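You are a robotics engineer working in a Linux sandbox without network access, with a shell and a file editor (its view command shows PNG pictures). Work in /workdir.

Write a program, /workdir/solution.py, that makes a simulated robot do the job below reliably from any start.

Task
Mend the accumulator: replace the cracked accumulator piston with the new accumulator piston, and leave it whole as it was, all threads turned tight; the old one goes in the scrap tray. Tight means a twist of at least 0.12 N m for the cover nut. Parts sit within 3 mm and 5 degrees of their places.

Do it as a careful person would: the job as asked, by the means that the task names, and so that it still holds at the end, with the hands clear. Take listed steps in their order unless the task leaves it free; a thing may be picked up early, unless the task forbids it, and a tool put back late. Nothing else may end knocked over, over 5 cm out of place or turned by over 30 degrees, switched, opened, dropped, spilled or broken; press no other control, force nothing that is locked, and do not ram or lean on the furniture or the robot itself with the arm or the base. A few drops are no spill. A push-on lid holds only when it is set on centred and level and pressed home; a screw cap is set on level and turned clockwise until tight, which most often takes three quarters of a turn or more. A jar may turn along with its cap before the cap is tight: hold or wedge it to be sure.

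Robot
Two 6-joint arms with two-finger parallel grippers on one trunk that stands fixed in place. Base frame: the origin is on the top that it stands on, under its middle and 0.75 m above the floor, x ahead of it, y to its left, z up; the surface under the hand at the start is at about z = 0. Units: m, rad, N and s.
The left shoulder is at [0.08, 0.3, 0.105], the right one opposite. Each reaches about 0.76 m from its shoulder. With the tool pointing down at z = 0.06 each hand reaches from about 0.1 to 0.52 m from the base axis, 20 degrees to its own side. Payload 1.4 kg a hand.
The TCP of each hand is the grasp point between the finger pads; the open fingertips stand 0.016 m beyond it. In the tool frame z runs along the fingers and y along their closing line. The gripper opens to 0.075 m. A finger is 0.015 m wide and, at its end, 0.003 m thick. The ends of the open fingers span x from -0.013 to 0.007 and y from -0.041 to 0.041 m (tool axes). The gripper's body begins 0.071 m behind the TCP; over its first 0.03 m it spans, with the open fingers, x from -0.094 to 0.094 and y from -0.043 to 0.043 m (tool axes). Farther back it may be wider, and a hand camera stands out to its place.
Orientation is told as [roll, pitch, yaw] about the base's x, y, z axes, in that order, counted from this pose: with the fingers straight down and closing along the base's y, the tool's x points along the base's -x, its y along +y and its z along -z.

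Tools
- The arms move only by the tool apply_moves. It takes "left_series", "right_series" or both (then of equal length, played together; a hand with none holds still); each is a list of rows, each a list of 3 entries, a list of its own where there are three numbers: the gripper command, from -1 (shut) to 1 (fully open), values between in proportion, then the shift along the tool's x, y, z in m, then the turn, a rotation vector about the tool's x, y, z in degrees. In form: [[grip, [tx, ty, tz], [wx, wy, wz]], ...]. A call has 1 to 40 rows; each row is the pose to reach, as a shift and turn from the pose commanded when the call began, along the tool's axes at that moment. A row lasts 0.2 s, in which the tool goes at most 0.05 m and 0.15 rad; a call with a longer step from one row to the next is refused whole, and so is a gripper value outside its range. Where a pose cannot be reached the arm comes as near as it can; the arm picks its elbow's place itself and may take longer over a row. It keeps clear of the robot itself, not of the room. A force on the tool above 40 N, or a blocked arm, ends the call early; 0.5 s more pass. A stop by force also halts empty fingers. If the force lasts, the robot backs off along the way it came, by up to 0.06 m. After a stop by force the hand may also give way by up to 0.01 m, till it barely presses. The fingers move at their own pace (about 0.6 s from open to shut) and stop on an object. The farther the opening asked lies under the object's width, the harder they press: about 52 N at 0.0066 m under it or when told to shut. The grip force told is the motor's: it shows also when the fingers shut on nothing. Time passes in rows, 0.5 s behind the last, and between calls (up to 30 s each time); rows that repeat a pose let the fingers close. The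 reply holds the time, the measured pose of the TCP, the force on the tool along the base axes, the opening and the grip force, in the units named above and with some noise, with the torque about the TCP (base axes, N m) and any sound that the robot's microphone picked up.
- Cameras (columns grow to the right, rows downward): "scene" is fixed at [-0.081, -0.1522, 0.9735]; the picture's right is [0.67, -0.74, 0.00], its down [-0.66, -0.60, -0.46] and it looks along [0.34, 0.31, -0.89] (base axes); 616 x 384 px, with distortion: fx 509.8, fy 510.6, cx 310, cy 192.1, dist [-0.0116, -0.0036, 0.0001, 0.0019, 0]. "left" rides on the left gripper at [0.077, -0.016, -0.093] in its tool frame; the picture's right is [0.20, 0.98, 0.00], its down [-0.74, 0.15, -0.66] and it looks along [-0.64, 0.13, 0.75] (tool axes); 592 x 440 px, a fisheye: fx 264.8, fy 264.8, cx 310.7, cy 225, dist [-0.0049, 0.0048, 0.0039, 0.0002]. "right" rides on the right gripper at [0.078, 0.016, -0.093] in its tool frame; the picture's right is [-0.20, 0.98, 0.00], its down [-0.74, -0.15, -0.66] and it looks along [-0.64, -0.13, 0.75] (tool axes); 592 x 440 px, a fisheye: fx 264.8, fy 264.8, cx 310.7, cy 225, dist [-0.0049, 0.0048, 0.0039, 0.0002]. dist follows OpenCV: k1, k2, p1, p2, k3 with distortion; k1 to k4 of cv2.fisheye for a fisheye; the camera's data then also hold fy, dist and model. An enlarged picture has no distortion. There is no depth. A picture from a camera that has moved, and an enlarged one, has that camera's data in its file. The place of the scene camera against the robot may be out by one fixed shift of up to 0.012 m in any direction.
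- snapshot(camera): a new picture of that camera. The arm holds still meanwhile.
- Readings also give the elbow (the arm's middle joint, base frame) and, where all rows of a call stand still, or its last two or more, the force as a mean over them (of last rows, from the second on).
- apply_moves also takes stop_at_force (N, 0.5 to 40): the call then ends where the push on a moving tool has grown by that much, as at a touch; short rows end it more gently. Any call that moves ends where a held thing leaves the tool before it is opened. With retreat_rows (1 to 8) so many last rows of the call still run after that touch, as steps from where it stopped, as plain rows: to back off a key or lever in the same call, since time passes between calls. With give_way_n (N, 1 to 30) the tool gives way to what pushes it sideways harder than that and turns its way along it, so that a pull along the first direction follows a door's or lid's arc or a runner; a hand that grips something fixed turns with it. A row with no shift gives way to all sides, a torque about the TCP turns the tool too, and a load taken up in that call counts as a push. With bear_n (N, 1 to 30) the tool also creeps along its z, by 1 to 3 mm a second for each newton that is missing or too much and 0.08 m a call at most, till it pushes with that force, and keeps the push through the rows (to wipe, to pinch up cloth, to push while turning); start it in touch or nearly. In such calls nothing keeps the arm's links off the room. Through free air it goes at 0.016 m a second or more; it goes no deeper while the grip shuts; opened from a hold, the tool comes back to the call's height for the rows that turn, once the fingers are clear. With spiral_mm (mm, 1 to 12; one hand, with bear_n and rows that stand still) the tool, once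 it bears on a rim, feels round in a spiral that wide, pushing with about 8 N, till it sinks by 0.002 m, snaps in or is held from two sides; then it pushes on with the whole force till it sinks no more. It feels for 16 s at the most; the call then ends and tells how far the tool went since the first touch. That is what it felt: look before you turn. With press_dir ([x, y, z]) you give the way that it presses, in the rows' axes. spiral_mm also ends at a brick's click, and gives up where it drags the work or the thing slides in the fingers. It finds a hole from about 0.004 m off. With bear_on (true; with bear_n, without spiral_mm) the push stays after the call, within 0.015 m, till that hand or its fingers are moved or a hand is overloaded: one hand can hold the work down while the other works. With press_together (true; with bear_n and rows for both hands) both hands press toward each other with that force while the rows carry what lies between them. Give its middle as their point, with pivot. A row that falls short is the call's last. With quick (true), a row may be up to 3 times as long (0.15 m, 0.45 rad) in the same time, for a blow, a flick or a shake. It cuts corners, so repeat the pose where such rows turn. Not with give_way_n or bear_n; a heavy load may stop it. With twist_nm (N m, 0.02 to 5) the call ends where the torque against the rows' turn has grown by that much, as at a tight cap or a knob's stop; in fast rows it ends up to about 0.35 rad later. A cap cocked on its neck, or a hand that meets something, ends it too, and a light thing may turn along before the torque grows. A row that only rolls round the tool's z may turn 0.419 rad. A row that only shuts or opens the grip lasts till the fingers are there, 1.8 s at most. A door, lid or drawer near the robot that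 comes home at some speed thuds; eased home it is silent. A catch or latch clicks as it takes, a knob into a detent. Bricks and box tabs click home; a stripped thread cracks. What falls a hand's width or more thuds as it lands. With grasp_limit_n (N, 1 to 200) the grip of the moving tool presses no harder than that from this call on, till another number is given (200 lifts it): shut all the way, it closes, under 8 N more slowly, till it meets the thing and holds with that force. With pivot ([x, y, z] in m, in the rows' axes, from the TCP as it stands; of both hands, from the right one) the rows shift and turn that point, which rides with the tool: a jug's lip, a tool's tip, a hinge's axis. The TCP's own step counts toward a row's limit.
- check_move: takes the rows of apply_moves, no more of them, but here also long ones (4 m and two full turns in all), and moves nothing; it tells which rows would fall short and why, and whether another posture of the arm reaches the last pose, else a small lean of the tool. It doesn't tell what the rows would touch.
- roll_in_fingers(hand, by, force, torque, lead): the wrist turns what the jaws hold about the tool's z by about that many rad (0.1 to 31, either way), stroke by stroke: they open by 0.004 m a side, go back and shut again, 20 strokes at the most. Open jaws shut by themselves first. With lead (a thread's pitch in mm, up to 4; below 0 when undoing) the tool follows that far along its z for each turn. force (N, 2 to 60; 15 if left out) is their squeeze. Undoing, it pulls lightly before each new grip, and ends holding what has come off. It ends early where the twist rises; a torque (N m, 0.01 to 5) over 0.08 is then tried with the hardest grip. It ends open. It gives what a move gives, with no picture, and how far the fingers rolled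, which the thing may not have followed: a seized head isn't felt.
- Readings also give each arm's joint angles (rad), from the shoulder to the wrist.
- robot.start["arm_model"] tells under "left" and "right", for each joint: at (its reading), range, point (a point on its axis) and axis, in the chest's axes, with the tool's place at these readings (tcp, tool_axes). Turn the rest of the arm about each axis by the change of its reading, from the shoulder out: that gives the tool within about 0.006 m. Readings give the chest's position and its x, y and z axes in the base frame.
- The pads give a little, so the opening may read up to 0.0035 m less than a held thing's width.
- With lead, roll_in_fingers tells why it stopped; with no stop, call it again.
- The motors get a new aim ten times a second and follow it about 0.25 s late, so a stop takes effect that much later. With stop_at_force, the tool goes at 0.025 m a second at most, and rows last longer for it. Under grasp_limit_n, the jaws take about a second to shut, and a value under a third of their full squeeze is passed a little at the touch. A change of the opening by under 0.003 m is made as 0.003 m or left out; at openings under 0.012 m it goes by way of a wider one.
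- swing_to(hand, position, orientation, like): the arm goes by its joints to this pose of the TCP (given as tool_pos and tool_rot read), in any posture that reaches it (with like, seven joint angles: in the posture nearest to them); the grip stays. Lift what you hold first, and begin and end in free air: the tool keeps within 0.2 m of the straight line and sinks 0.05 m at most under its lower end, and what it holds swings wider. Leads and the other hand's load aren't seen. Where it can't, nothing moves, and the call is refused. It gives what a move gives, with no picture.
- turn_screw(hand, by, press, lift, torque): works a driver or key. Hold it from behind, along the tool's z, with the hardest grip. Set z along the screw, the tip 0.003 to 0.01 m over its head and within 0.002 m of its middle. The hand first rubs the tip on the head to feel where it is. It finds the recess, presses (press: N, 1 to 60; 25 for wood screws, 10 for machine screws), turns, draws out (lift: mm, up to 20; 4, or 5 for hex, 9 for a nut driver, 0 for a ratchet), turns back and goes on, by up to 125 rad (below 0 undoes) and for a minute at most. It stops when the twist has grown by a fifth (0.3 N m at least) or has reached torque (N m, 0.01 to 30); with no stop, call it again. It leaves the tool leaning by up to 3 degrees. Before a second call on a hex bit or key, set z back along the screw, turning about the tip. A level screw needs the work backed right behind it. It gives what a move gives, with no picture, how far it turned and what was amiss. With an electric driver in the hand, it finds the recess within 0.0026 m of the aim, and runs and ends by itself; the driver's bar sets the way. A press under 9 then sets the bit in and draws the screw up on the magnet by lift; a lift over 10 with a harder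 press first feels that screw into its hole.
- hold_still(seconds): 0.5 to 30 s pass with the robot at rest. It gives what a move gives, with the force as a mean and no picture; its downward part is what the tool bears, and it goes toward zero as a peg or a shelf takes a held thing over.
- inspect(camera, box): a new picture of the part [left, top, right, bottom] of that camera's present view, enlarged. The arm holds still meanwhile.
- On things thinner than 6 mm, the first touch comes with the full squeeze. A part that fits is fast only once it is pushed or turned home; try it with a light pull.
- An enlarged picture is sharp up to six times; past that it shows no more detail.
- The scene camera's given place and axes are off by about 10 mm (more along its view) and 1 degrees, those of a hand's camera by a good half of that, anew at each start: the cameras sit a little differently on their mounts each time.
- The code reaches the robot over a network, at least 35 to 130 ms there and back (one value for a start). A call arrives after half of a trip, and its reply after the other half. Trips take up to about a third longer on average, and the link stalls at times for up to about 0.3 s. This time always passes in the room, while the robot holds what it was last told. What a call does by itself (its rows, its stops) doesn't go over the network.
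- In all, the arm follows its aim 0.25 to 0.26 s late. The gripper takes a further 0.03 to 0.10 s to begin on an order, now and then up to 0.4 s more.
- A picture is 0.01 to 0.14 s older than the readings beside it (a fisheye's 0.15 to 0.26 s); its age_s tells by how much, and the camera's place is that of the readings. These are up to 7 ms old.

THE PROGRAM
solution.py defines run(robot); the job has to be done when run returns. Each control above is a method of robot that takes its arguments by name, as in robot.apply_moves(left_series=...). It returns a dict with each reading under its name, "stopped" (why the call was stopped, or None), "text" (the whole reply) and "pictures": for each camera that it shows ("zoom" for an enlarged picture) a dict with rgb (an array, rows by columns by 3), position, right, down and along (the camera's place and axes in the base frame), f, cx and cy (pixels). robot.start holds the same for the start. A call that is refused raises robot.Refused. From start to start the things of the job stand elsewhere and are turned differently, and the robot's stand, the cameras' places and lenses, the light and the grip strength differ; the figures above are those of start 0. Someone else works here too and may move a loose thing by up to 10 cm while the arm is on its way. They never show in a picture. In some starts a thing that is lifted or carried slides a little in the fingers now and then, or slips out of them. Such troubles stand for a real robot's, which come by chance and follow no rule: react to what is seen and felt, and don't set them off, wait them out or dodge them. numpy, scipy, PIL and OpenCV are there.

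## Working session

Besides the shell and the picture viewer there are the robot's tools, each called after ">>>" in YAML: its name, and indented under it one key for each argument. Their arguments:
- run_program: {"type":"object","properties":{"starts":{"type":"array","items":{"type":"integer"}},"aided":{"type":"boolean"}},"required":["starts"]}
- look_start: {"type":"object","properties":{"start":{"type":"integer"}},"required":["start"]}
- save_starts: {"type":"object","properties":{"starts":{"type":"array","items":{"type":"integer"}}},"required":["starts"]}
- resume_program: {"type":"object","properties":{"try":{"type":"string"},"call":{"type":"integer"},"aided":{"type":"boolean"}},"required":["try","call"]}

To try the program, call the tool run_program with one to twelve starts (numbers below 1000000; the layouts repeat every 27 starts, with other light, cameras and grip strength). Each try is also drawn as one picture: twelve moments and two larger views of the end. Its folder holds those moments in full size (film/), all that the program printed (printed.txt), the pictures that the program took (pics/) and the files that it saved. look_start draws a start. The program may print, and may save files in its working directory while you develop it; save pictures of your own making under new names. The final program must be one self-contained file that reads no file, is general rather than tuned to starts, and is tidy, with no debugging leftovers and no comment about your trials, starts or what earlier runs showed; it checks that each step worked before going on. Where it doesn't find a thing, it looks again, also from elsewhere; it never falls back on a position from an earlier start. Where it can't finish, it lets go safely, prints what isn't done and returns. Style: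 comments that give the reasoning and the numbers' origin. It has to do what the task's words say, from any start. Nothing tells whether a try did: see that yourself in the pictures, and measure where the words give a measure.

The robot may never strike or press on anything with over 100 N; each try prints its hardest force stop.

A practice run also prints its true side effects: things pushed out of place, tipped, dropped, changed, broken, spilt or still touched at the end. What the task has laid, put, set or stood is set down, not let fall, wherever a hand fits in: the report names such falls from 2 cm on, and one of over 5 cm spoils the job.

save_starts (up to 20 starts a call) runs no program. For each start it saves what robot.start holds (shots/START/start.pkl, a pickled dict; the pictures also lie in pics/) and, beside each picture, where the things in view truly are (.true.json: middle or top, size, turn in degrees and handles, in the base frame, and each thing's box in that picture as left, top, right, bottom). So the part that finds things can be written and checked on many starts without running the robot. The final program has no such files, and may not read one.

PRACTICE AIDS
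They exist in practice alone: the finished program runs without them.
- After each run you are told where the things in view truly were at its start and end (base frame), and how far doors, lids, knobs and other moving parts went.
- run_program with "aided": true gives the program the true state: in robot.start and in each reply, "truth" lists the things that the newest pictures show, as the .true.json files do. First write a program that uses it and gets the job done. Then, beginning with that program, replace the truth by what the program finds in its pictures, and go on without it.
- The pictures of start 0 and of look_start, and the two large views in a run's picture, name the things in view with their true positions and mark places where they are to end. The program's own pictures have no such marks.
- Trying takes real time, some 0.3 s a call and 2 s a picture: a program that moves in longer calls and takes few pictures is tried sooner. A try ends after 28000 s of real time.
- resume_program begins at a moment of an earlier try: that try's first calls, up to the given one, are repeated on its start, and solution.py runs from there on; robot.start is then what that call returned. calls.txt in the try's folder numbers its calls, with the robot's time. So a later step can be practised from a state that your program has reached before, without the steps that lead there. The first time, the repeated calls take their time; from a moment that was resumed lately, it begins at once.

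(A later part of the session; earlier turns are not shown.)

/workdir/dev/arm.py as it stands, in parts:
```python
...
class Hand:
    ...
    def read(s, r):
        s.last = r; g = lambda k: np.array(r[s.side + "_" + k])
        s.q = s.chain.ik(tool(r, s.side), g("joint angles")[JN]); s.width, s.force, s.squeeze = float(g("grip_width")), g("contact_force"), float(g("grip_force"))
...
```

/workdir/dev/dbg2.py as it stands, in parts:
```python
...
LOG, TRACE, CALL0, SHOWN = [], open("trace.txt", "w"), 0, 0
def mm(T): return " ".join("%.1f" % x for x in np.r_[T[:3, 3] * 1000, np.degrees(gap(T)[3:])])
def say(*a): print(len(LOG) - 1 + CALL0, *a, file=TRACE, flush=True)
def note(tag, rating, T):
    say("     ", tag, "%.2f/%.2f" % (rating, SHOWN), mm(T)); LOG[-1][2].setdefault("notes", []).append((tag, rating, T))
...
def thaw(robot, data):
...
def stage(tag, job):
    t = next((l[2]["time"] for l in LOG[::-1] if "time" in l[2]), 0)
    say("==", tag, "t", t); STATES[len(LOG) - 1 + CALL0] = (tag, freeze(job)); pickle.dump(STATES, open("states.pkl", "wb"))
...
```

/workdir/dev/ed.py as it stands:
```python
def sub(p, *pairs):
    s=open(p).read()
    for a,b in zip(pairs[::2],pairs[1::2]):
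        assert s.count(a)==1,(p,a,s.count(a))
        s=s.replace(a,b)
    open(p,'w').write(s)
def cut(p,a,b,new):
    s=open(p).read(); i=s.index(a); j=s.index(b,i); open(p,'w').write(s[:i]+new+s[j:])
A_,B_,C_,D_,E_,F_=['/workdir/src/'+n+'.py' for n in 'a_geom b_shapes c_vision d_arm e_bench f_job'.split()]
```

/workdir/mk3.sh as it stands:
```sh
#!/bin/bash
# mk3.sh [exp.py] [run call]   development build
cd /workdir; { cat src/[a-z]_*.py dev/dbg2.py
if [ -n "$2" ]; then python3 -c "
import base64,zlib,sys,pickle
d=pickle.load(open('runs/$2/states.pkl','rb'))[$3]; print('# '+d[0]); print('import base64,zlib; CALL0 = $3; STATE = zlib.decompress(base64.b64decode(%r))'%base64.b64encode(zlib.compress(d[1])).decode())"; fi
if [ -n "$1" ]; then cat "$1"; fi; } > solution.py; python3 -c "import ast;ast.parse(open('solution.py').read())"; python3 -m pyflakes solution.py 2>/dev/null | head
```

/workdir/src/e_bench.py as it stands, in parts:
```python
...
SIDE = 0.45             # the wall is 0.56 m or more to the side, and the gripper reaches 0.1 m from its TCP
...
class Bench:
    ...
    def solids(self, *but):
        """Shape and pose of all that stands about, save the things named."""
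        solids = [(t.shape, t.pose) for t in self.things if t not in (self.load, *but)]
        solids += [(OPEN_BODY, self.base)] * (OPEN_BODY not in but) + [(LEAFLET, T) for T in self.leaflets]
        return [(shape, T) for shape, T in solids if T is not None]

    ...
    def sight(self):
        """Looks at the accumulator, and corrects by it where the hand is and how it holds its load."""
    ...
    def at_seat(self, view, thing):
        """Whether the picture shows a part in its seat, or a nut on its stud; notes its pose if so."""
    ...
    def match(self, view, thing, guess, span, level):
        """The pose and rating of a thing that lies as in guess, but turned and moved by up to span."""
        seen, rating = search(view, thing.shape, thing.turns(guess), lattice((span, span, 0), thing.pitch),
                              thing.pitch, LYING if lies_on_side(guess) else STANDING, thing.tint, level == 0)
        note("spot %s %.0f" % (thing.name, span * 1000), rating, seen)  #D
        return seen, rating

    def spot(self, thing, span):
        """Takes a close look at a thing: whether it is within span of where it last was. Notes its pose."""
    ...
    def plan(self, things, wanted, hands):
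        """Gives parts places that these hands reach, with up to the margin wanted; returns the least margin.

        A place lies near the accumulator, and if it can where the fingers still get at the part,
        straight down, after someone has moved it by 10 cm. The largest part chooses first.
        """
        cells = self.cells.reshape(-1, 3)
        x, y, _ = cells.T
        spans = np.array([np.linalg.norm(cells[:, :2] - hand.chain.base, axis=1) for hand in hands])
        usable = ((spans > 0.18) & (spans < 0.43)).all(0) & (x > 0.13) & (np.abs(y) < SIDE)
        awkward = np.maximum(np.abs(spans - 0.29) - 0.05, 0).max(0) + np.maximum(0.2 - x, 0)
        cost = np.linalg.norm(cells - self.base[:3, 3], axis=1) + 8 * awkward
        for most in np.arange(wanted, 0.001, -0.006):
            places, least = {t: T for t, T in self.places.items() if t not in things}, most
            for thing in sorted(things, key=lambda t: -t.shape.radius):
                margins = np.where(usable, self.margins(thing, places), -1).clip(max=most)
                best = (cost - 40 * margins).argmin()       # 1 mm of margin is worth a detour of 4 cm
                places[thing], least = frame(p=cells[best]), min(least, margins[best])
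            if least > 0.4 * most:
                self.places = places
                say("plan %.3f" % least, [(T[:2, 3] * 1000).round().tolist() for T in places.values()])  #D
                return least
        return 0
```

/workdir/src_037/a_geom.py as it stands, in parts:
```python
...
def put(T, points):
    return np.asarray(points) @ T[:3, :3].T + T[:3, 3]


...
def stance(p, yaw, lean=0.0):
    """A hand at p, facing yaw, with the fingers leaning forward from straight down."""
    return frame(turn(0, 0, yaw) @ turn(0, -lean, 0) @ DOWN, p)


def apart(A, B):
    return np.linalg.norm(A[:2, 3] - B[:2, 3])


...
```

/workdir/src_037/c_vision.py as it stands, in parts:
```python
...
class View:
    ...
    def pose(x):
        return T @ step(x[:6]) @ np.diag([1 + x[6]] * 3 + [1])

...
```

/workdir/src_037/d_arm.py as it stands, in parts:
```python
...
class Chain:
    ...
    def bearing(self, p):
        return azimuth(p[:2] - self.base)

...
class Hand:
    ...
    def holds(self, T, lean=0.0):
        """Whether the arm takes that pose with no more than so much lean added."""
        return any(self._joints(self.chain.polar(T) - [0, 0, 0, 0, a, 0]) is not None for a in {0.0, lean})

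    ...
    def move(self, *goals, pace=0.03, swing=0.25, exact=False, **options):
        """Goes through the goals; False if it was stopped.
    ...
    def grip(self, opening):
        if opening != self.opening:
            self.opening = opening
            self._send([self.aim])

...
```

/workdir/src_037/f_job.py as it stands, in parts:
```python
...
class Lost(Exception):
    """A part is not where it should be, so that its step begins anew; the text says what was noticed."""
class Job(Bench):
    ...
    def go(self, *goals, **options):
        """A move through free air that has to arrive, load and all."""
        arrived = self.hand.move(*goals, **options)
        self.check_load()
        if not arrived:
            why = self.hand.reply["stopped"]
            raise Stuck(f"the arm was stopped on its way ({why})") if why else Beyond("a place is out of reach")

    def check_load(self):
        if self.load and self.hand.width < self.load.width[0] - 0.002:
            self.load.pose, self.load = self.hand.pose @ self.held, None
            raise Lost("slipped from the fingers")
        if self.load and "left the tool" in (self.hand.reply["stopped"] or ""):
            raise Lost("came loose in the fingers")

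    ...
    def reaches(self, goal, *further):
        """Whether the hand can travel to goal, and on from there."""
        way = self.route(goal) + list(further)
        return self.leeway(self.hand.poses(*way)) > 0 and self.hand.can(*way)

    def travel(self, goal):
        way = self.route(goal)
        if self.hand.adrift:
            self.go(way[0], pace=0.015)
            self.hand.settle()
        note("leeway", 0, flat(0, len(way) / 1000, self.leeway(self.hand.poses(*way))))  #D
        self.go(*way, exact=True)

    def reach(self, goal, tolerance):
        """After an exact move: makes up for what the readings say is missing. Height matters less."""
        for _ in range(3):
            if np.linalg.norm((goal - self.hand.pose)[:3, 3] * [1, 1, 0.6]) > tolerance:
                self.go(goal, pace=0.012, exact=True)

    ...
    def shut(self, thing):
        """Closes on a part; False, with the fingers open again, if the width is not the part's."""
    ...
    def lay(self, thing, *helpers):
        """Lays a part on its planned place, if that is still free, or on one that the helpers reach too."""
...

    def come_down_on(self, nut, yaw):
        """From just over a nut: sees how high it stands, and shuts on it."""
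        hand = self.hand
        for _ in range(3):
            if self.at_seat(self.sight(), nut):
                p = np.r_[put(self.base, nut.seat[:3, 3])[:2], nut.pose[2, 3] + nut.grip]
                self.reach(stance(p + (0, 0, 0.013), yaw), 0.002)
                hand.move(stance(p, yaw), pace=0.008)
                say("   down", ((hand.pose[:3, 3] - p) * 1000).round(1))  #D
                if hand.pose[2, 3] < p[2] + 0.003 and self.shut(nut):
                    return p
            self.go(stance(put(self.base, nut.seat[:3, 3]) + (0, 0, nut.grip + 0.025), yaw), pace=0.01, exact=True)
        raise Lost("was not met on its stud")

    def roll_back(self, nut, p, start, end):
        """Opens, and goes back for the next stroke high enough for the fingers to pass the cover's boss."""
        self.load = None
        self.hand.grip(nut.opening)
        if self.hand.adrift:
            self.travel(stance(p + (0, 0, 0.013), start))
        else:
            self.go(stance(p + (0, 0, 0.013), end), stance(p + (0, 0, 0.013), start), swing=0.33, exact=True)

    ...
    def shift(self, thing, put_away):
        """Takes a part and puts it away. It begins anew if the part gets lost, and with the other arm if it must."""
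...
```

View /workdir/runs/037_start37/film.png

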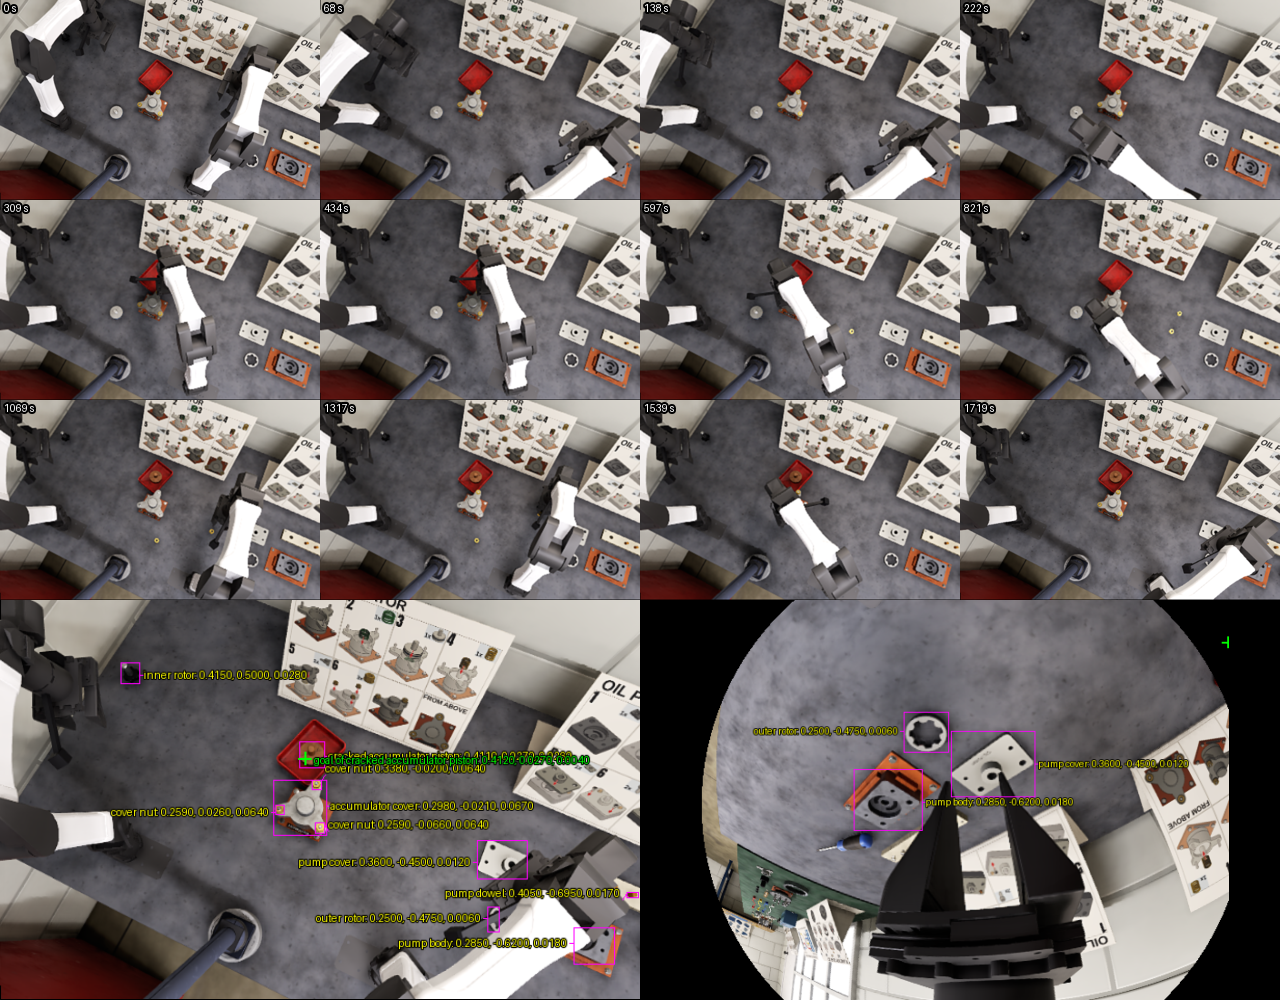

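```bash
cd /workdir && cat dev/c2.py; python3 dev/c2.py 037_start37 122 150 right | cut -c1-230; for r in runs/037_*; do echo $r; grep 'shut cover nut' $r/trace.txt | awk '{printf "%.1f ", $5*1000}'; echo; done
```

```text
exec(open('/workdir/dev/lib.py').read())
run='runs/'+sys.argv[1]; a,b=int(sys.argv[2]),int(sys.argv[3]); side=sys.argv[4] if len(sys.argv)>4 else 'left'
L=pickle.load(open(run+'/log.pkl','rb'))
for i in range(a,min(b+1,len(L))):
    n,kw,r=L[i]
    if side+'_tool_pos' in r:
        rows=kw.get(side+'_series')
        print(i,n,len(rows) if rows else '',(np.array(r[side+'_tool_pos'])*1000).round(1),np.degrees(r[side+'_tool_rot']).round(1),r[side+'_contact_force'],r[side+'_moment'],r[side+'_grip_width'], r.get('stopped') or '')
    else: print(i,n, mm(r['hand']) if 'hand' in r else '')
122 apply_moves 17 [337.1 -18.8  93. ] [ -0.5   2.8 -58.5] [0.9, -1.0, 1.3] [0.02, 0.09, 0.07] 0.0281 
123 inspect [349.1, -19.9, 93.1, -88.3, -156.6, -0.1]
124 apply_moves 3 [335.5 -18.9  79.7] [ -0.5   2.4 -58.7] [5.0, 2.0, 2.0] [0.0, 0.1, 0.08] 0.0281 
125 apply_moves 1 [336.2 -18.4  79.7] [  0.    2.5 -58.7] [4.0, 1.9, 0.6] [-0.02, 0.07, 0.02] 0.0148 
126 apply_moves 1 [336.2 -18.4  79.7] [  0.    2.5 -58.7] [3.9, 2.4, 2.8] [0.01, 0.15, 0.04] 0.014 
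127 apply_moves 12 [336.7 -19.7  77.7] [  0.5  -2.7 120.2] [5.2, 5.7, 1.4] [0.11, -0.16, -0.07] 0.014 
128 apply_moves 1 [336.4 -19.5  77.3] [  0.7  -2.8 121.4] [5.6, 6.2, 2.4] [-0.07, -0.01, -0.05] 0.0281 
129 apply_moves 17 [336.7 -19.4  92.8] [ -0.5   2.7 -58.8] [-0.1, -0.6, 0.9] [0.05, 0.06, 0.03] 0.0281 
130 inspect [348.5, -20.9, 92.6, -88.8, -156.5, 0.3]
131 apply_moves 3 [336.4 -18.6  80.4] [ -0.6   2.5 -58.6] [1.4, 0.3, 3.1] [-0.02, 0.1, 0.02] 0.0281 
132 apply_moves 1 [336.2 -18.8  78. ] [ -0.5   2.5 -58.6] [-1.4, -2.6, 2.0] [0.08, -0.06, -0.01] 0.0176 
133 apply_moves 1 [336.3 -18.8  78.1] [ -0.5   2.5 -58.6] [1.4, 0.4, 2.9] [-0.01, 0.06, -0.01] 0.0173 
134 apply_moves 12 [336.5 -19.3  76.4] [  0.6  -2.5 120.3] [4.0, 4.5, 0.7] [0.18, -0.43, -0.11] 0.0173 
135 apply_moves 1 [336.8 -18.8  76.2] [  0.7  -2.6 121.9] [3.3, 3.5, 0.6] [-0.03, -0.04, -0.05] 0.0284 
136 apply_moves 17 [336.5 -19.2  93.3] [ -0.5   2.5 -58.6] [0.9, 0.0, 3.1] [0.02, 0.09, 0.05] 0.0284 
137 inspect [348.1, -20.3, 93.4, 88.5, 156.6, -0.2]
138 apply_moves 3 [335.2 -18.8  79.5] [ -0.5   2.7 -58.6] [0.3, -0.4, 3.1] [-0.08, 0.0, 0.01] 0.0284 
139 apply_moves 1 [336.1 -18.4  79.7] [ -0.3   2.7 -58.7] [3.0, 0.6, 5.1] [-0.13, 0.07, 0.03] 0.0176 
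140 apply_moves 1 [336.1 -18.4  79.7] [ -0.2   2.7 -58.7] [2.6, 0.3, 4.8] [-0.16, 0.06, 0.05] 0.0173 
141 apply_moves 12 [336.8 -19.   81. ] [ -0.3   2.6 -45.1] [4.4, 1.6, 2.9] [0.27, -0.17, 0.1] 0.014 stopped in row 3 (right hand): the force on the tool passed its limit at 40 N (the readings are from after the stop); the commande
142 apply_moves 1 [336.9 -18.5  80.8] [ -0.6   2.6 -46.8] [2.4, 1.7, 1.8] [-0.06, 0.0, 0.08] 0.0281 
143 apply_moves 4 [334.8 -18.2 107.9] [ -1.3   2.8 -47.8] [-3.9, -4.3, -3.0] [0.01, -0.08, 0.08] 0.0281 
144 swing_to  [335.6 -18.  110.1] [ -1.1   2.8 -47.8] [1.9, 0.5, 2.6] [-0.01, 0.03, 0.01] 0.0281 
145 apply_moves 10 [336.  -18.   93.3] [ -0.4   2.8 -58.4] [1.0, 0.5, 2.7] [-0.04, 0.08, 0.06] 0.0281 
146 inspect [348.0, -19.4, 93.7, -88.2, -156.8, -0.1]
147 apply_moves 3 [337.5 -20.   80.8] [ -0.4   2.5 -59. ] [-0.9, 0.6, 2.2] [0.02, 0.05, 0.03] 0.0281 
148 apply_moves 1 [337.9 -20.9  80.2] [ -0.4   2.2 -59.1] [0.4, -0.1, 4.2] [-0.03, 0.07, 0.04] 0.0144 
149 apply_moves 1 [337.9 -20.9  80.1] [ -0.4   2.2 -59.1] [-0.1, -0.7, 3.0] [-0.06, 0.1, 0.08] 0.014 
150 apply_moves 12 [336.2 -18.2  78.9] [  0.6  -3.2 120.2] [4.1, 2.8, 1.2] [0.13, -0.2, -0.09] 0.014 
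runs/037_start32
14.0 14.0 14.3 14.0 14.3 14.0 14.0 14.0 14.0 14.0 14.0 14.0 14.3 14.0 14.0 14.0 14.0 14.0 14.0 14.0 14.3 14.0 14.0 14.0 14.0 14.0 14.0 14.3 14.0 14.0 14.3 14.0 14.0 14.3 14.0 14.0 14.3 14.0 14.0 14.0 14.0 14.0 14.0 14.0 14.0 14.0 14.0 14.3 14.0 14.0 15.0 14.0 14.0 17.7 14.3 14.0 14.0 14.0 14.0 14.3 14.0 14.0 17.5 14.0 14.3 14.0 14.0 14.0 14.0 14.0 14.0 17.5 14.0 14.3 14.0 14.3 14.0 14.0 14.0 14.3 17.5 14.0 14.0 14.0 17.7 14.0 14.0 14.0 14.0 17.5 14.0 14.0 17.5 14.0 14.0 14.0 14.0 14.0 14.0 14.0 14.0 14.0 14.0 14.0 14.0 14.0 14.0 14.0 14.3 14.0 14.0 14.0 14.0 14.0 14.0 14.0 14.0 14.0 14.0 14.0 14.0 14.0 14.3 14.0 17.5 
runs/037_start35
15.1 14.3 13.9 14.3 14.3 14.1 14.3 14.3 14.1 14.3 14.3 14.3 14.3 14.4 14.3 14.3 14.3 14.3 14.3 14.3 13.9 14.3 14.3 13.9 14.3 14.1 14.1 14.3 14.1 14.3 14.3 14.3 14.3 14.3 14.3 17.7 14.3 14.3 14.3 13.9 14.3 14.3 14.3 14.3 14.3 14.3 14.3 14.3 14.3 14.3 14.3 14.3 14.1 14.3 14.3 14.3 14.3 14.3 14.1 14.3 14.3 14.1 14.3 14.1 14.3 13.9 13.9 13.9 14.3 14.3 14.3 13.9 14.3 14.3 14.1 13.9 14.3 14.3 
runs/037_start37
14.0 14.0 17.3 17.3 14.0 14.0 14.0 14.0 14.0 17.3 17.3 14.0 14.0 17.3 14.8 14.0 17.3 14.0 14.0 14.0 14.0 14.0 14.0 14.0 14.0 14.0 14.0 14.0 17.3 14.0 14.0 14.0 14.0 14.0 14.0 14.0 14.0 14.0 14.0 14.0 14.0 14.0 14.0 14.0 14.0 14.0 14.0 14.0 14.0 14.0 14.0 14.0 14.0 14.0 14.0 14.0 14.0 14.0 14.0 14.0 14.0 14.0 14.0 14.0 14.0 14.0 14.0 14.0 14.0 14.0 14.0 14.0 14.0 14.0 14.0 14.0 14.0 14.0 
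runs/037_start38
14.0 14.2 14.2 14.0 14.2 14.2 14.2 14.2 14.2 14.2 14.1 14.2 14.2 14.7 14.2 14.0 14.2 14.0 14.2 14.0 14.3 14.2 14.2 14.2 14.2 14.2 14.9 14.2 14.2 14.2 17.7 14.2 14.2 17.8 14.2 14.2 14.2 14.2 14.2 14.2 14.1 14.2 14.2 14.1 14.1 14.3 14.1 14.2 14.2 14.2 14.1 17.5 14.2 14.2 14.2 14.2 14.2 14.0 14.2 14.2 15.2 14.2 15.0 14.2 17.7 14.1 14.2 14.2 17.7 14.2 14.2 14.2 14.1 14.2 14.2 14.2 14.2 
runs/037_start39
14.2 14.2 14.2 14.2 14.2 14.2 14.2 14.3 14.2 14.2 14.0 14.0 14.2 14.2 14.2 14.2 14.2 14.3 14.2 14.0 14.2 14.2 14.0 14.2 14.2 14.2 14.2 15.1 14.2 14.2 14.2 14.2 14.2 14.0 14.0 14.0 14.0 14.2 14.2 17.5 14.2 14.2 14.2 14.2 14.2 14.2 14.2 14.2 14.2 14.2 14.2 14.2 14.2 14.2 14.2 14.2 14.2 14.2 14.0 14.2 14.2 14.2 14.2 14.2 14.2 14.2 17.5 14.2 14.2 14.2 14.2 14.2 14.2 14.2 14.2 14.2 14.2 14.0 14.2 
runs/037_start63
14.3 14.1 17.5 17.5 17.5 14.3 14.1 14.1 14.1 14.1 14.3 14.3 14.3 14.3 14.1 14.1 14.3 14.3 14.3 14.1 14.1 17.5 14.1 14.3 14.3 14.1 14.3 14.3 14.3 14.1 14.3 14.3 14.1 14.3 14.1 14.3 14.3 14.1 14.1 17.5 14.1 14.3 14.3 14.3 17.5 14.3 14.3 14.1 17.5 14.3 14.1 14.3 17.5 14.3 14.1 14.1 14.1 17.5 14.3 14.1 14.3 14.3 14.1 14.1 14.3 14.1 14.1 14.1 14.1 14.1 14.3 14.3 14.1 14.1 14.1 14.1 14.1 14.3 
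```

```bash
cd /workdir && python3 - <<'EOF'
exec(open('/workdir/dev/ed.py').read())
cut(F_, '    def come_down_on(self, nut, yaw):', '    def roll_back(', '''    def come_down_on(self, nut, yaw):
        """From just over a nut: sees how high it stands, and shuts on it. Gives the place of that grip."""
        hand, stud = self.hand, put(self.base, nut.seat[:3, 3])
        for _ in range(3):
            if self.at_seat(self.sight(), nut):
                p = np.r_[stud[:2], nut.pose[2, 3] + nut.grip]
                self.reach(stance(p + (0, 0, 0.013), yaw), 0.002)
                for p in (p, p + (0, 0, 0.002)):
                    hand.grip(nut.opening)
                    hand.move(stance(p, yaw), pace=0.008)
                    say("   down", ((hand.pose[:3, 3] - p) * 1000).round(1))  #D
                    self.load = None
                    # The pads may snap off the flange, which reads over 17 mm: that grip is taken anew, higher.
                    if hand.pose[2, 3] > p[2] + 0.003 or not self.shut(nut) or hand.width < 0.0168:
                        break
                if self.load:
                    return p
            self.go(stance(stud + (0, 0, nut.grip + 0.025), yaw), pace=0.01, exact=True)
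        raise Lost("was not met on its stud")

''')
EOF
grep '==' runs/037_start38/trace.txt; grep '==' runs/037_start37/trace.txt; cat dev/x_survey.py; ls dev
```

```text
56 == take cover nut t 149.5
155 == put cover nut t 319.4
168 == take cover nut t 337.4
269 == put cover nut t 510.6
282 == take cover nut t 527.4
374 == put cover nut t 682.3
388 == take cover t 700.4
398 == put cover t 714.5
411 == take spring t 731.4
423 == put spring t 750.5
438 == take cracked piston t 769.5
449 == put cracked piston t 785.3
465 == take new piston t 804.5
479 == put new piston t 826.1
501 == take spring t 858.8
514 == put spring t 876.8
534 == take cover t 905.6
547 == put cover t 925.5
565 == take cover nut t 952.9
580 == put cover nut t 976.4
685 == take cover nut t 1163.3
709 == put cover nut t 1200.6
811 == take cover nut t 1381.0
827 == put cover nut t 1404.7
929 == end t 1592.1
111 == take cover nut t 259.3
219 == put cover nut t 443.0
232 == take cover nut t 460.1
323 == put cover nut t 616.8
337 == take cover nut t 635.6
437 == put cover nut t 803.0
450 == take cover t 819.2
460 == put cover t 834.7
473 == take spring t 850.9
484 == put spring t 867.6
497 == take cracked piston t 883.5
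507 == put cracked piston t 899.0
526 == take new piston t 923.3
542 == put new piston t 949.9
561 == take spring t 977.9
574 == put spring t 996.3
588 == take cover t 1016.8
601 == put cover t 1036.2
618 == take cover nut t 1061.8
631 == put cover nut t 1082.3
753 == take cover nut t 1295.8
768 == put cover nut t 1319.5
875 == take cover nut t 1506.5
888 == put cover nut t 1525.3
996 == end t 1718.6
def main(robot):
    job = Job(robot); job.survey(); stage("surveyed", job)
    say("main", job.main.side)
    for nut in job.nuts: job.window(nut, yaw_of(nut.pose))
    try: job.hand.opening = 0.048; job.approach(job.new, LEANS)
    except Beyond as e: say("BEYOND new", e)
    p = job.tray.centre + (0, 0, job.old.grip + 0.012)
    least = next((a for a in LEANS if job.hand.holds(stance(p, job.hand.chain.bearing(p), a))), 0)
    job.load = job.old; job.held = inv(job.old.grasp(0, least)) @ job.old.pose
    try: T = job.hold_over(raised(job.tray.pose, TRAY_FLOOR)); say("tray lean", least, "span", job.hand.chain.span(p), job.hand.chain.polar(T))
    except Beyond as e: say("BEYOND tray", least, e)
arm.py
base.py
bundle.py
c1.py
c2.py
c3.py
c4.py
c5.py
c6.py
chart.py
dbg.py
dbg2.py
e1.py
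e10.py
e11.py
e12.py
e13.py
e14.py
e15.py
e16.py
e17.py
e2.py
e3.py
e4.py
e5.py
e6.py
e7.py
e8.py
e9.py
ed.py
f0.py
f1.py
f2.py
he.py
id1.py
id2.py
k3.py
kin2.py
leaf1.py
leaf2.py
leaf3.py
leaf4.py
leaf5.py
leaf6.py
leaf7.py
lib.py
m1.py
m1b.py
m2.py
m3.py
m4.py
m5.py
m6.py
m7.py
off.py
offjob.py
plan1.py
proto.py
s1.py
s2.py
shapes.py
show.py
surv.py
t1.py
t2.py
t3.py
t4.py
t5.py
t6.py
top.py
util.py
vis.py
x_fan.py
x_scene.py
x_survey.py
```

```bash
cd /workdir && python3 - <<'EOF'
exec(open('/workdir/dev/ed.py').read())
sub(F_, '''                    hand.grip(nut.opening)
                    hand.move(stance(p, yaw), pace=0.008)
                    say("   down", ((hand.pose[:3, 3] - p) * 1000).round(1))  #D
                    self.load = None
''','''                    self.load = None
                    hand.grip(nut.opening)
                    hand.move(stance(p, yaw), pace=0.008)
                    say("   down", ((hand.pose[:3, 3] - p) * 1000).round(1))  #D
''')
EOF
cat > dev/x_drop_lib.py <<'EOF'
def drop(job, thing, place, lean, z, roll=np.pi / 2):
    hand = job.hand
    job.travel(stance((*place[:2], z), hand.chain.bearing(np.array(place)) + roll, lean))
    say("DROP", thing.name, mm(hand.pose @ job.held))
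    hand.grip(0.075); hand.grip(0)
    job.check_load()
def trial(job, thing, place, lean, z, roll=np.pi / 2, then=None):
    once = [True]
    def put_away(t):
        if once: once.pop(); drop(job, t, place, lean, z, roll)
        (then or job.lay)(t)
    n = len(LOG)
    try:
        job.shift(thing, put_away); print("trial", thing.name, place, lean, "OK", len(LOG) - n); say("TRIAL OK")
    except (Stuck, Lost) as e:
        print("trial", thing.name, place, lean, "FAILED", e, len(LOG) - n); say("TRIAL FAILED", e)
        if job.load: job.lay(job.load)
EOF
cat dev/x_drop_lib.py - > dev/x_drop1.py <<'EOF'
def main(robot):
    job = thaw(robot, STATE)
    say([(t.name, mm(t.pose)) for t in job.things])
    for k, (lean, z) in enumerate([(0, 0.115), (0.6, 0.115), (1.0, 0.115), (-0.8, 0.12), (1.2, 0.13), (0.3, 0.115)]):
        trial(job, job.nuts[k % 3], (0.27, 0.3, 0), lean, z)
    stage("end", job)
EOF
./mk3.sh dev/x_drop1.py 037_start38 388; grep -E 'plan|place margin' runs/037_start38/trace.txt; sed -n 385,392p runs/037_start38/calls.txt | cut -c1-150
```

```text
56 plan 0.029 [[280.0, 400.0], [265.0, 220.0], [410.0, 400.0], [240.0, 285.0], [310.0, -45.0]]
158    place margin 0.039
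272    place margin 0.047
377    place margin 0.033
401    place margin 0.038
426    place margin 0.033
385 697.6 s apply_moves
386 699.0 s apply_moves
387 700.4 s apply_moves
388 700.4 s inspect
389 702.0 s apply_moves
390 702.0 s check_move
391 705.9 s apply_moves
392 705.9 s inspect
```

>>> resume_program:
  try: "037_start38"
  call: 388
  aided: true

```text
start 38: the program ran to its end; ended at 1872 s after 538 calls; force stops 0; side effects: none; picture: runs/038_start38/film.png
truly, at the start (base frame, m): new accumulator piston middle [0.108, 0.1, 0.022], turned -155.0 degrees; accumulator cover middle [0.248, 0.08, 0.067], turned -90.0 degrees; cover nut middle [0.288, 0.08, 0.065], turned -90.0 degrees; cover nut middle [0.208, 0.126, 0.065], turned -90.0 degrees; cover nut middle [0.209, 0.034, 0.065], turned -90.0 degrees; scrap tray top [0.179, -0.069, 0.004], turned 64.0 degrees; pump cover middle [0.31, -0.35, 0.012], turned -90.0 degrees; outer rotor middle [0.2, -0.375, 0.006], turned -90.0 degrees; leaflet middle [0.488, 0.11, 0.133], turned -80.0 degrees; leaflet middle [0.564, -0.52, 0.133], turned -90.0 degrees; pump dowel middle [0.355, -0.555, 0.017], turned -90.0 degrees; pump body middle [0.235, -0.52, 0.018], turned -90.0 degrees; pump dowel middle [0.355, -0.595, 0.017], turned -90.0 degrees; inner rotor middle [0.365, 0.6, 0.028], turned -92.0 degrees; scrap tray middle [0.179, -0.069, 0.014], turned 64.0 degrees; pump screw middle [0.355, -0.635, 0.014], turned -90.0 degrees
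truly, at the end (base frame, m): new accumulator piston middle [0.108, 0.1, 0.022], turned -155.0 degrees; accumulator cover middle [0.248, 0.08, 0.067], turned -90.0 degrees; cover nut middle [0.494, 0.413, 0.008], turned 13.0 degrees; cover nut middle [0.285, 0.284, 0.006], turned 146.0 degrees; cover nut middle [0.479, 0.406, 0.006], turned -19.0 degrees; outer rotor middle [0.2, -0.375, 0.006], turned -90.0 degrees; pump cover middle [0.31, -0.35, 0.012], turned -90.0 degrees; pump body middle [0.235, -0.52, 0.018], turned -90.0 degrees; inner rotor middle [0.365, 0.6, 0.028], turned -92.0 degrees; leaflet middle [0.488, 0.11, 0.133], turned -80.0 degrees; leaflet middle [0.564, -0.52, 0.133], turned -90.0 degrees; scrap tray middle [0.179, -0.069, 0.014], turned 64.0 degrees; cross screwdriver middle [0.24, -0.745, 0.015], turned -110.0 degrees
The cover nut slipped from the fingers.
trial cover nut (0.27, 0.3, 0) 0 OK 47
The cover nut slipped from the fingers.
trial cover nut (0.27, 0.3, 0) 0.6 OK 46
The cover nut slipped from the fingers.
For the left arm, the cover nut is not to be found.
For the right arm, the hand cannot get at the cover nut.
trial cover nut (0.27, 0.3, 0) 1.0 OK 103
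The cover nut slipped from the fingers.
For the left arm, the hand cannot get at the cover nut.
trial cover nut (0.27, 0.3, 0) -0.8 OK 117
For the left arm, a place is out of the arm's reach.
trial cover nut (0.27, 0.3, 0) 1.2 OK 85
For the left arm, the hand cannot get at the cover nut.
For the right arm, the cover nut is not to be found.
For the left arm, the hand cannot get at the cover nut.
For the right arm, the cover nut is not to be found.
For the left arm, the hand cannot get at the cover nut.
For the right arm, the cover nut is not to be found.
For the left arm, the hand cannot get at the cover nut.
trial cover nut (0.27, 0.3, 0) 0.3 FAILED the cover nut did not get there in seven goes 140
```

```bash
cd /workdir && grep -v -E 'leeway|set down|held|spot cover nut [0-9]+ 0\.[0-3]' runs/038_start38/trace.txt | cut -c1-190 | sed -n 1,175p
```

```text
388 [('cover nut', '411.2 401.3 -0.2 0.2 -0.7 135.2'), ('cover nut', '240.3 285.5 -1.0 0.3 -0.6 115.0'), ('cover nut', '311.5 -44.8 0.6 -0.4 0.1 125.9'), ('cover', '222.7 82.3 52.0 0.0 0.0 0
388 == take cover nut t 700.4
392          true accumulator cover [248, 80, 67] -90.0 0
392          true cover nut [256, 284, 6] 25.0 0
392          true cover nut [326, -45, 6] -144.0 0
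392          true cover nut [426, 399, 6] 45.0 0
392          true new accumulator piston [108, 100, 22] -155.0 0
392       spot cover nut 20 0.94/1.00 409.1 401.0 -1.4 0.2 -0.2 134.7
393    approach -1 lean 0.00
396       spot cover nut 15 0.93/1.00 412.1 399.2 -3.0 0.6 -1.0 134.9
398       spot cover nut 5 0.86/1.00 413.2 398.8 -3.3 0.5 -1.3 134.4
401    shut cover nut 0.0175 50.8
402 == put cover nut t 723.3
403 DROP cover nut 269.8 299.8 95.0 -1.3 1.0 -150.0
404    !! heard: thud
405 == lost cover nut t 730.4
406 == take cover nut t 731.4
410          true cover nut [285, 296, 6] 121.0 0
410       spot cover nut 20 0.89/1.00 269.6 298.9 -1.1 -0.0 -0.0 -148.1
411    approach 32 lean 0.00
413       spot cover nut 15 0.94/1.00 269.9 297.9 -3.5 -0.0 1.0 -148.7
415       spot cover nut 5 0.89/1.00 270.4 297.5 -4.1 0.3 1.2 -149.0
418    shut cover nut 0.0141 45.8
419 == put cover nut t 749.6
419 plan 0.035 [[280.0, 400.0], [265.0, 220.0], [410.0, 400.0]]
422          true cover nut [326, 372, 123] 106.0 1
422    place margin 0.039
425          true cover nut [424, 400, 39] 105.0 1
435          true cover nut [424, 400, 6] 105.0 0
435       spot cover nut 15 0.91/1.00 408.7 399.6 -1.1 -0.1 0.8 -164.9
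435 TRIAL OK
435 == take cover nut t 771.3
439       spot cover nut 20 0.91/1.00 240.6 286.9 -1.2 0.0 -0.0 114.4
440    approach -1 lean 0.00
442       spot cover nut 15 0.94/1.00 240.8 286.3 -2.6 0.2 -0.8 115.0
444          true scrap tray [179, -69, 14] 64.0 0
444       spot cover nut 5 0.92/1.00 240.7 285.3 -3.3 0.2 -1.1 114.8
449    shut cover nut 0.0175 50.4
450 == put cover nut t 795.5
451 DROP cover nut 270.4 309.9 98.1 10.9 44.5 -143.7
453 == lost cover nut t 803.5
454 == take cover nut t 804.8
458          true cover nut [284, 312, 6] 129.0 0
458       spot cover nut 20 0.88/1.00 267.7 314.7 -0.9 -0.0 0.1 -139.1
459    approach -23 lean 0.00
461       spot cover nut 15 0.95/1.00 267.9 313.5 -3.0 0.3 0.7 -140.5
463       spot cover nut 5 0.92/1.00 269.1 313.0 -3.2 0.5 0.5 -140.8
466    shut cover nut 0.0175 51.1
467 == put cover nut t 824.2
467 plan 0.029 [[280.0, 400.0], [265.0, 220.0], [240.0, 285.0]]
470          true cover nut [282, 282, 126] 144.0 1
470    place margin 0.047
473          true cover nut [254, 284, 39] 144.0 2
481          true cover nut [256, 284, 6] 144.0 0
481       spot cover nut 15 0.94/1.00 239.5 285.9 -1.7 0.5 0.5 -125.0
481 TRIAL OK
481 == take cover nut t 841.7
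485       spot cover nut 20 0.93/1.00 312.8 -45.1 -0.4 -0.0 0.0 126.1
486    approach -0 lean 0.00
488       spot cover nut 15 0.96/1.00 312.5 -46.2 -0.2 -0.5 0.1 126.0
490       spot cover nut 5 0.95/1.00 311.8 -46.2 -0.2 -0.8 -0.1 126.3
495    shut cover nut 0.0139 49.6
496 == put cover nut t 866.7
497 DROP cover nut 257.8 319.2 95.6 51.9 44.6 -101.4
499 == lost cover nut t 875.6
500 == take cover nut t 876.6
507          true cover nut [273, 329, 6] -23.0 0
511 calibrate 0.99 5.7 -3.7 -2.2 -0.5 0.2 0.4
515       discover 0.38/0.85 464.5 -372.1 -18.2 1.4 5.1 5.4
519       discover 0.37/0.78 513.2 -353.9 8.7 -2.9 1.5 -0.6
523       discover 0.32/0.45 514.8 -353.7 -22.9 3.3 -2.3 6.9
527       discover 0.29/0.52 432.1 -53.7 -16.4 -2.9 2.4 7.8
531       discover 0.48/0.54 234.0 94.3 11.1 1.5 -1.7 2.1
535       discover 0.69/0.99 229.4 103.5 15.7 2.6 -0.9 2.2
536    offsets [ 0.014  0.005  0.012  0.036 -0.006  0.045] 222.7 82.3 0.0 0.0 0.0 0.3 misfit [ 0.2 -0.  -0.   0.2  0.3  0.3]
554 leaflet 0.36 386.8 90.0 0.0 0.0 0.0 9.2
554 leaflet 0.27 455.0 -520.0 0.0 0.0 0.0 0.0
554 leaflet 0.13 325.0 -680.0 0.0 0.0 0.0 0.0
554 leaflet 0.02 755.1 461.7 0.0 0.0 0.0 -63.0
554 == take cover nut t 947.5
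558       spot cover nut 20 0.71/0.76 256.5 338.2 1.7 0.1 0.0 -112.8
558       spot cover nut 20 0.59/0.80 256.3 338.1 12.3 155.1 91.3 -0.3
558       spot cover nut 20 0.51/1.00 252.3 336.8 8.2 45.1 81.5 7.3
559 == take cover nut t 964.5
562       spot cover nut 20 0.89/1.00 256.9 330.5 -1.0 -0.0 0.1 -112.6
563    approach -1 lean 0.00
565       spot cover nut 15 0.94/1.00 258.0 330.2 -2.7 0.5 0.7 -112.7
567       spot cover nut 5 0.92/1.00 258.1 329.4 -3.5 0.6 0.6 -112.6
570    shut cover nut 0.0175 50.6
571 == put cover nut t 981.5
571 plan 0.031 [[280.0, 400.0], [265.0, 220.0], [310.0, -30.0]]
574          true cover nut [323, -32, 121] -84.0 5
574    place margin 0.031
577          true cover nut [323, -29, 39] -84.0 1
584          true cover nut [324, -30, 6] -84.0 0
584       spot cover nut 15 0.95/1.00 310.3 -28.4 1.1 0.3 -0.4 -173.1
584 TRIAL OK
584 == take cover nut t 1000.6
588       spot cover nut 20 0.95/1.00 406.8 401.8 -1.2 -0.1 0.3 -165.2
589    approach -1 lean 0.00
591       spot cover nut 15 0.93/1.00 409.5 399.9 -3.6 -0.1 1.4 -165.0
593       spot cover nut 5 0.89/1.00 410.8 399.8 -3.7 0.2 1.4 -165.2
597    shut cover nut 0.0178 40.9
598 == put cover nut t 1023.7
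599 DROP cover nut 269.9 287.7 106.0 -36.6 -34.7 -84.8
600    !! heard: thud
601 == lost cover nut t 1032.1
602 == take cover nut t 1033.1
606          true cover nut [293, 227, 6] -173.0 180
606       spot cover nut 120 0.65/1.00 274.8 231.3 1.2 0.0 -0.1 -113.1
606       spot cover nut 120 0.83/1.00 276.3 230.7 9.6 -91.3 -155.0 0.0
606 plan 0.038 [[280.0, 400.0], [265.0, 220.0], [470.0, 410.0]]
607    approach 17 lean 0.60
609       spot cover nut 15 0.90/1.00 279.2 228.4 8.3 35.5 176.3 0.4
611       spot cover nut 5 0.91/1.00 278.2 227.8 7.6 34.4 176.2 0.2
616    shut cover nut 0.0176 35.1
631          true cover nut [490, 413, 8] 7.0 101
631       spot cover nut 20 0.78/1.00 466.7 417.9 11.4 83.0 58.2 -37.2
631 plan 0.038 [[280.0, 400.0], [265.0, 220.0], [470.0, 410.0]]
632 == take cover nut t 1090.5
638       spot cover nut 120 0.47/0.93 310.9 -26.0 9.2 116.1 -49.0 -113.4
638 plan 0.070 [[280.0, 400.0], [265.0, 220.0], [285.0, -185.0]]
639    approach -63 lean 0.00
642          true cover nut [308, -103, 6] -88.0 0
645       spot cover nut 120 0.92/1.00 293.5 -98.4 -0.7 0.1 -0.2 -179.8
646    approach 19 lean 0.00
648       spot cover nut 15 0.93/1.00 293.4 -97.2 -2.4 0.3 0.1 -178.2
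650       spot cover nut 5 0.93/1.00 293.2 -97.2 -2.8 0.6 0.2 -177.8
655    shut cover nut 0.0142 44.3
656 == put cover nut t 1145.9
656 == relay cover nut t 1145.9
656 plan 0.011 [[280.0, 400.0], [265.0, 220.0], [325.0, 20.0]]
659          true cover nut [342, 16, 123] -99.0 6
659    place margin 0.011
662          true cover nut [342, 11, 35] -100.0 1
672          true cover nut [341, 12, 6] -100.0 0
672       spot cover nut 15 0.92/1.00 325.4 17.2 -0.0 -0.3 -0.3 170.5
673 == take cover nut t 1173.5
676       spot cover nut 20 0.91/1.00 327.7 13.1 -0.8 0.0 0.1 170.1
677    approach -23 lean 0.00
679       spot cover nut 15 0.95/1.00 326.9 12.5 -0.8 -0.3 0.5 170.6
681       spot cover nut 5 0.92/1.00 326.6 12.2 -0.9 -0.6 0.7 170.9
686    shut cover nut 0.0175 50.7
687 == put cover nut t 1196.6
687 plan 0.034 [[280.0, 400.0], [265.0, 220.0], [465.0, 405.0]]
690          true cover nut [326, 367, 124] -18.0 2
690    place margin 0.034
693          true cover nut [478, 406, 43] -18.0 1
701          true cover nut [479, 406, 6] -19.0 0
701          true cover nut [494, 413, 8] 13.0 101
701       spot cover nut 15 0.91/1.00 463.8 406.5 -1.1 0.3 0.5 -108.3
701 TRIAL OK
701 == take cover nut t 1217.4
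705       spot cover nut 20 0.89/1.00 240.2 286.7 -1.3 0.0 0.0 -125.7
706    approach -2 lean 0.00
708       spot cover nut 15 0.95/1.00 239.9 285.8 -3.0 0.5 0.7 -125.4
710       spot cover nut 5 0.92/1.00 240.6 285.5 -3.2 0.7 0.6 -125.6
713    shut cover nut 0.0141 43.5
714 == put cover nut t 1237.1
714 == relay cover nut t 1237.1
714 plan 0.016 [[280.0, 400.0], [265.0, 220.0], [275.0, -70.0]]
717          true cover nut [289, -71, 120] 90.0 7
717    place margin 0.012
720          true cover nut [288, -70, 36] 90.0 1
727          true cover nut [289, -69, 6] 90.0 0
727       spot cover nut 15 0.95/1.00 274.9 -67.7 0.9 0.3 -0.5 -179.4
728 == take cover nut t 1263.6
732       spot cover nut 20 0.88/1.00 275.1 -65.4 -1.1 0.0 -0.1 -179.9
733    approach 13 lean 0.00
735       spot cover nut 15 0.94/1.00 274.4 -63.2 -2.4 -0.5 -0.1 179.9
737       spot cover nut 5 0.94/1.00 274.0 -62.5 -2.4 0.8 0.2 -179.6
740    shut cover nut 0.0141 47.9
741 == put cover nut t 1282.9
741 == relay cover nut t 1282.9
741 plan 0.011 [[280.0, 400.0], [265.0, 220.0], [325.0, 20.0]]
```

View /workdir/runs/038_start38/film.png

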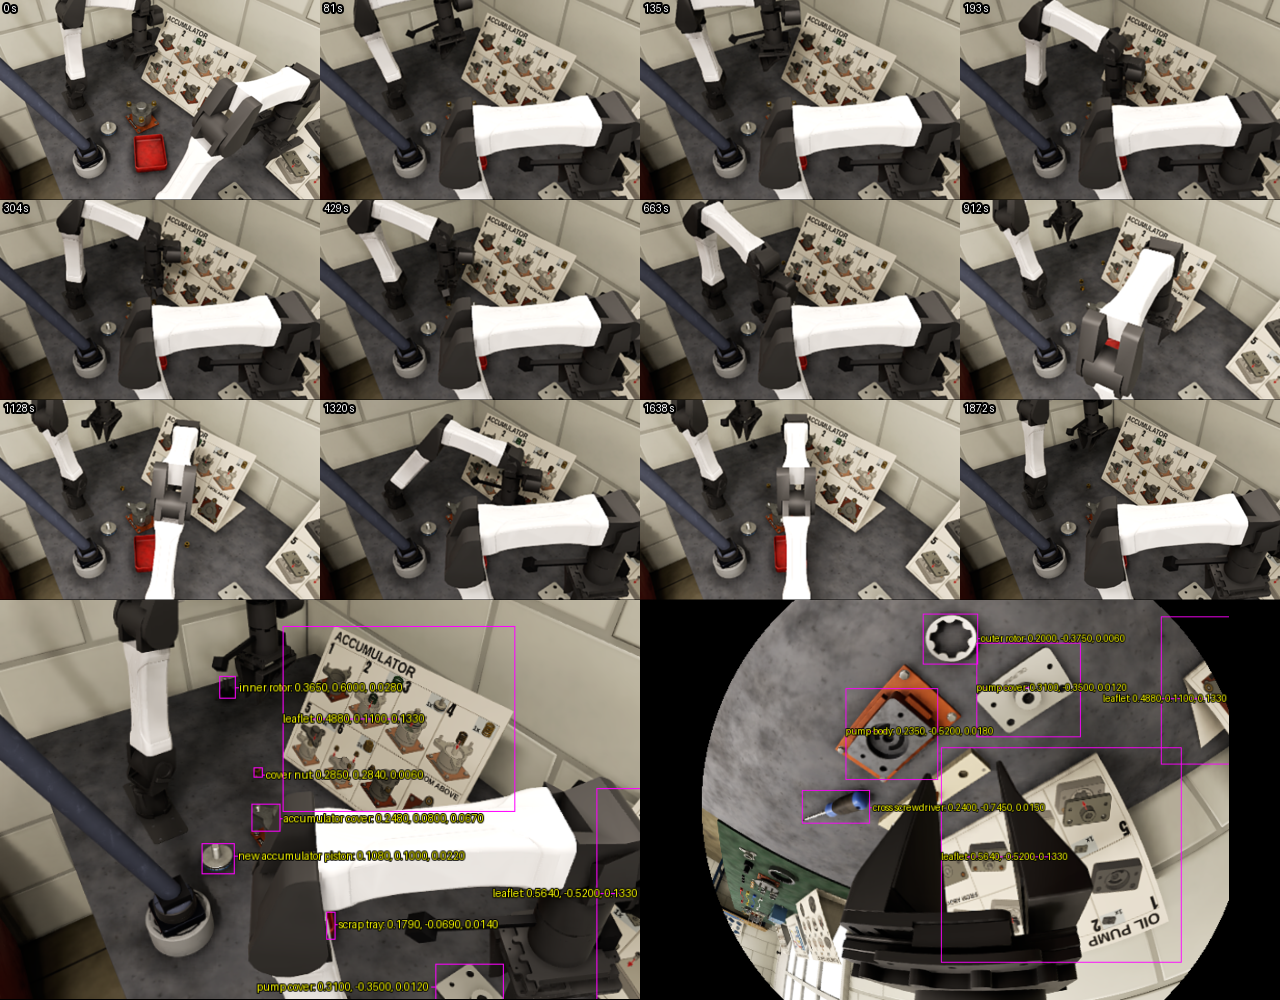

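```bash
cd /workdir && python3 - <<'EOF'
exec(open('/workdir/dev/ed.py').read())
sub(E_, '''        usable = ((spans > 0.18) & (spans < 0.43)).all(0) & (x > 0.13) & (np.abs(y) < SIDE)
''','''        usable = ((spans > 0.18) & (spans < 0.465 - wanted)).all(0) & (x > 0.13) & (np.abs(y) < SIDE)
''','''        straight down, after someone has moved it by 10 cm. The largest part chooses first.
''','''        straight down, after someone has moved it by 10 cm. The margin is also kept from the end of
        the arm's reach. The largest part chooses first.
''',
'''        note("spot %s %.0f" % (thing.name, span * 1000), rating, seen)  #D
        return seen, rating
''','''        note("spot %s %.0f" % (thing.name, span * 1000), rating, seen)  #D
        twins = [T for shape, T in self.solids(thing) if shape is thing.shape]
        return seen, rating * all(apart(T, seen) > thing.shape.radius for T in twins)
''')
EOF
cat > dev/x_drop_lib.py <<'EOF'
def drop(job, thing, place, lean, z, roll=np.pi / 2):
    hand = job.hand
    for r in (roll, -roll, 0):
        T = stance((*place[:2], z), hand.chain.bearing(np.array(place)) + r, lean)
        if hand.holds(T) and job.reaches(T): break
    else:
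        say("NO DROP"); return
    job.travel(T)
    say("DROP", thing.name, mm(hand.pose @ job.held))
    hand.grip(0.075); hand.grip(0)
    job.check_load()
def trial(job, thing, place, lean, z, roll=np.pi / 2, then=None):
    once = [True]
    def put_away(t):
        if once: once.pop(); drop(job, t, place, lean, z, roll)
        (then or job.lay)(t)
    n = len(LOG)
    try:
        job.shift(thing, put_away); print("trial", thing.name, place, lean, "OK", len(LOG) - n); say("TRIAL OK")
    except (Stuck, Lost) as e:
        print("trial", thing.name, place, lean, "FAILED", e, len(LOG) - n); say("TRIAL FAILED", e)
        if job.load: job.lay(job.load)
EOF
cat dev/x_drop_lib.py - > dev/x_drop1.py <<'EOF'
def main(robot):
    job = thaw(robot, STATE)
    for k, (lean, z) in enumerate([(-0.8, 0.12), (0.8, 0.12), (-0.7, 0.13), (0.7, 0.13), (-0.85, 0.11), (0.85, 0.11), (-0.6, 0.12), (0.8, 0.14)]):
        trial(job, job.nuts[1], (0.29, 0.32, 0), lean, z)
    stage("end", job)
EOF
./mk3.sh dev/x_drop1.py 037_start38 388
```

```text
(no output)
```

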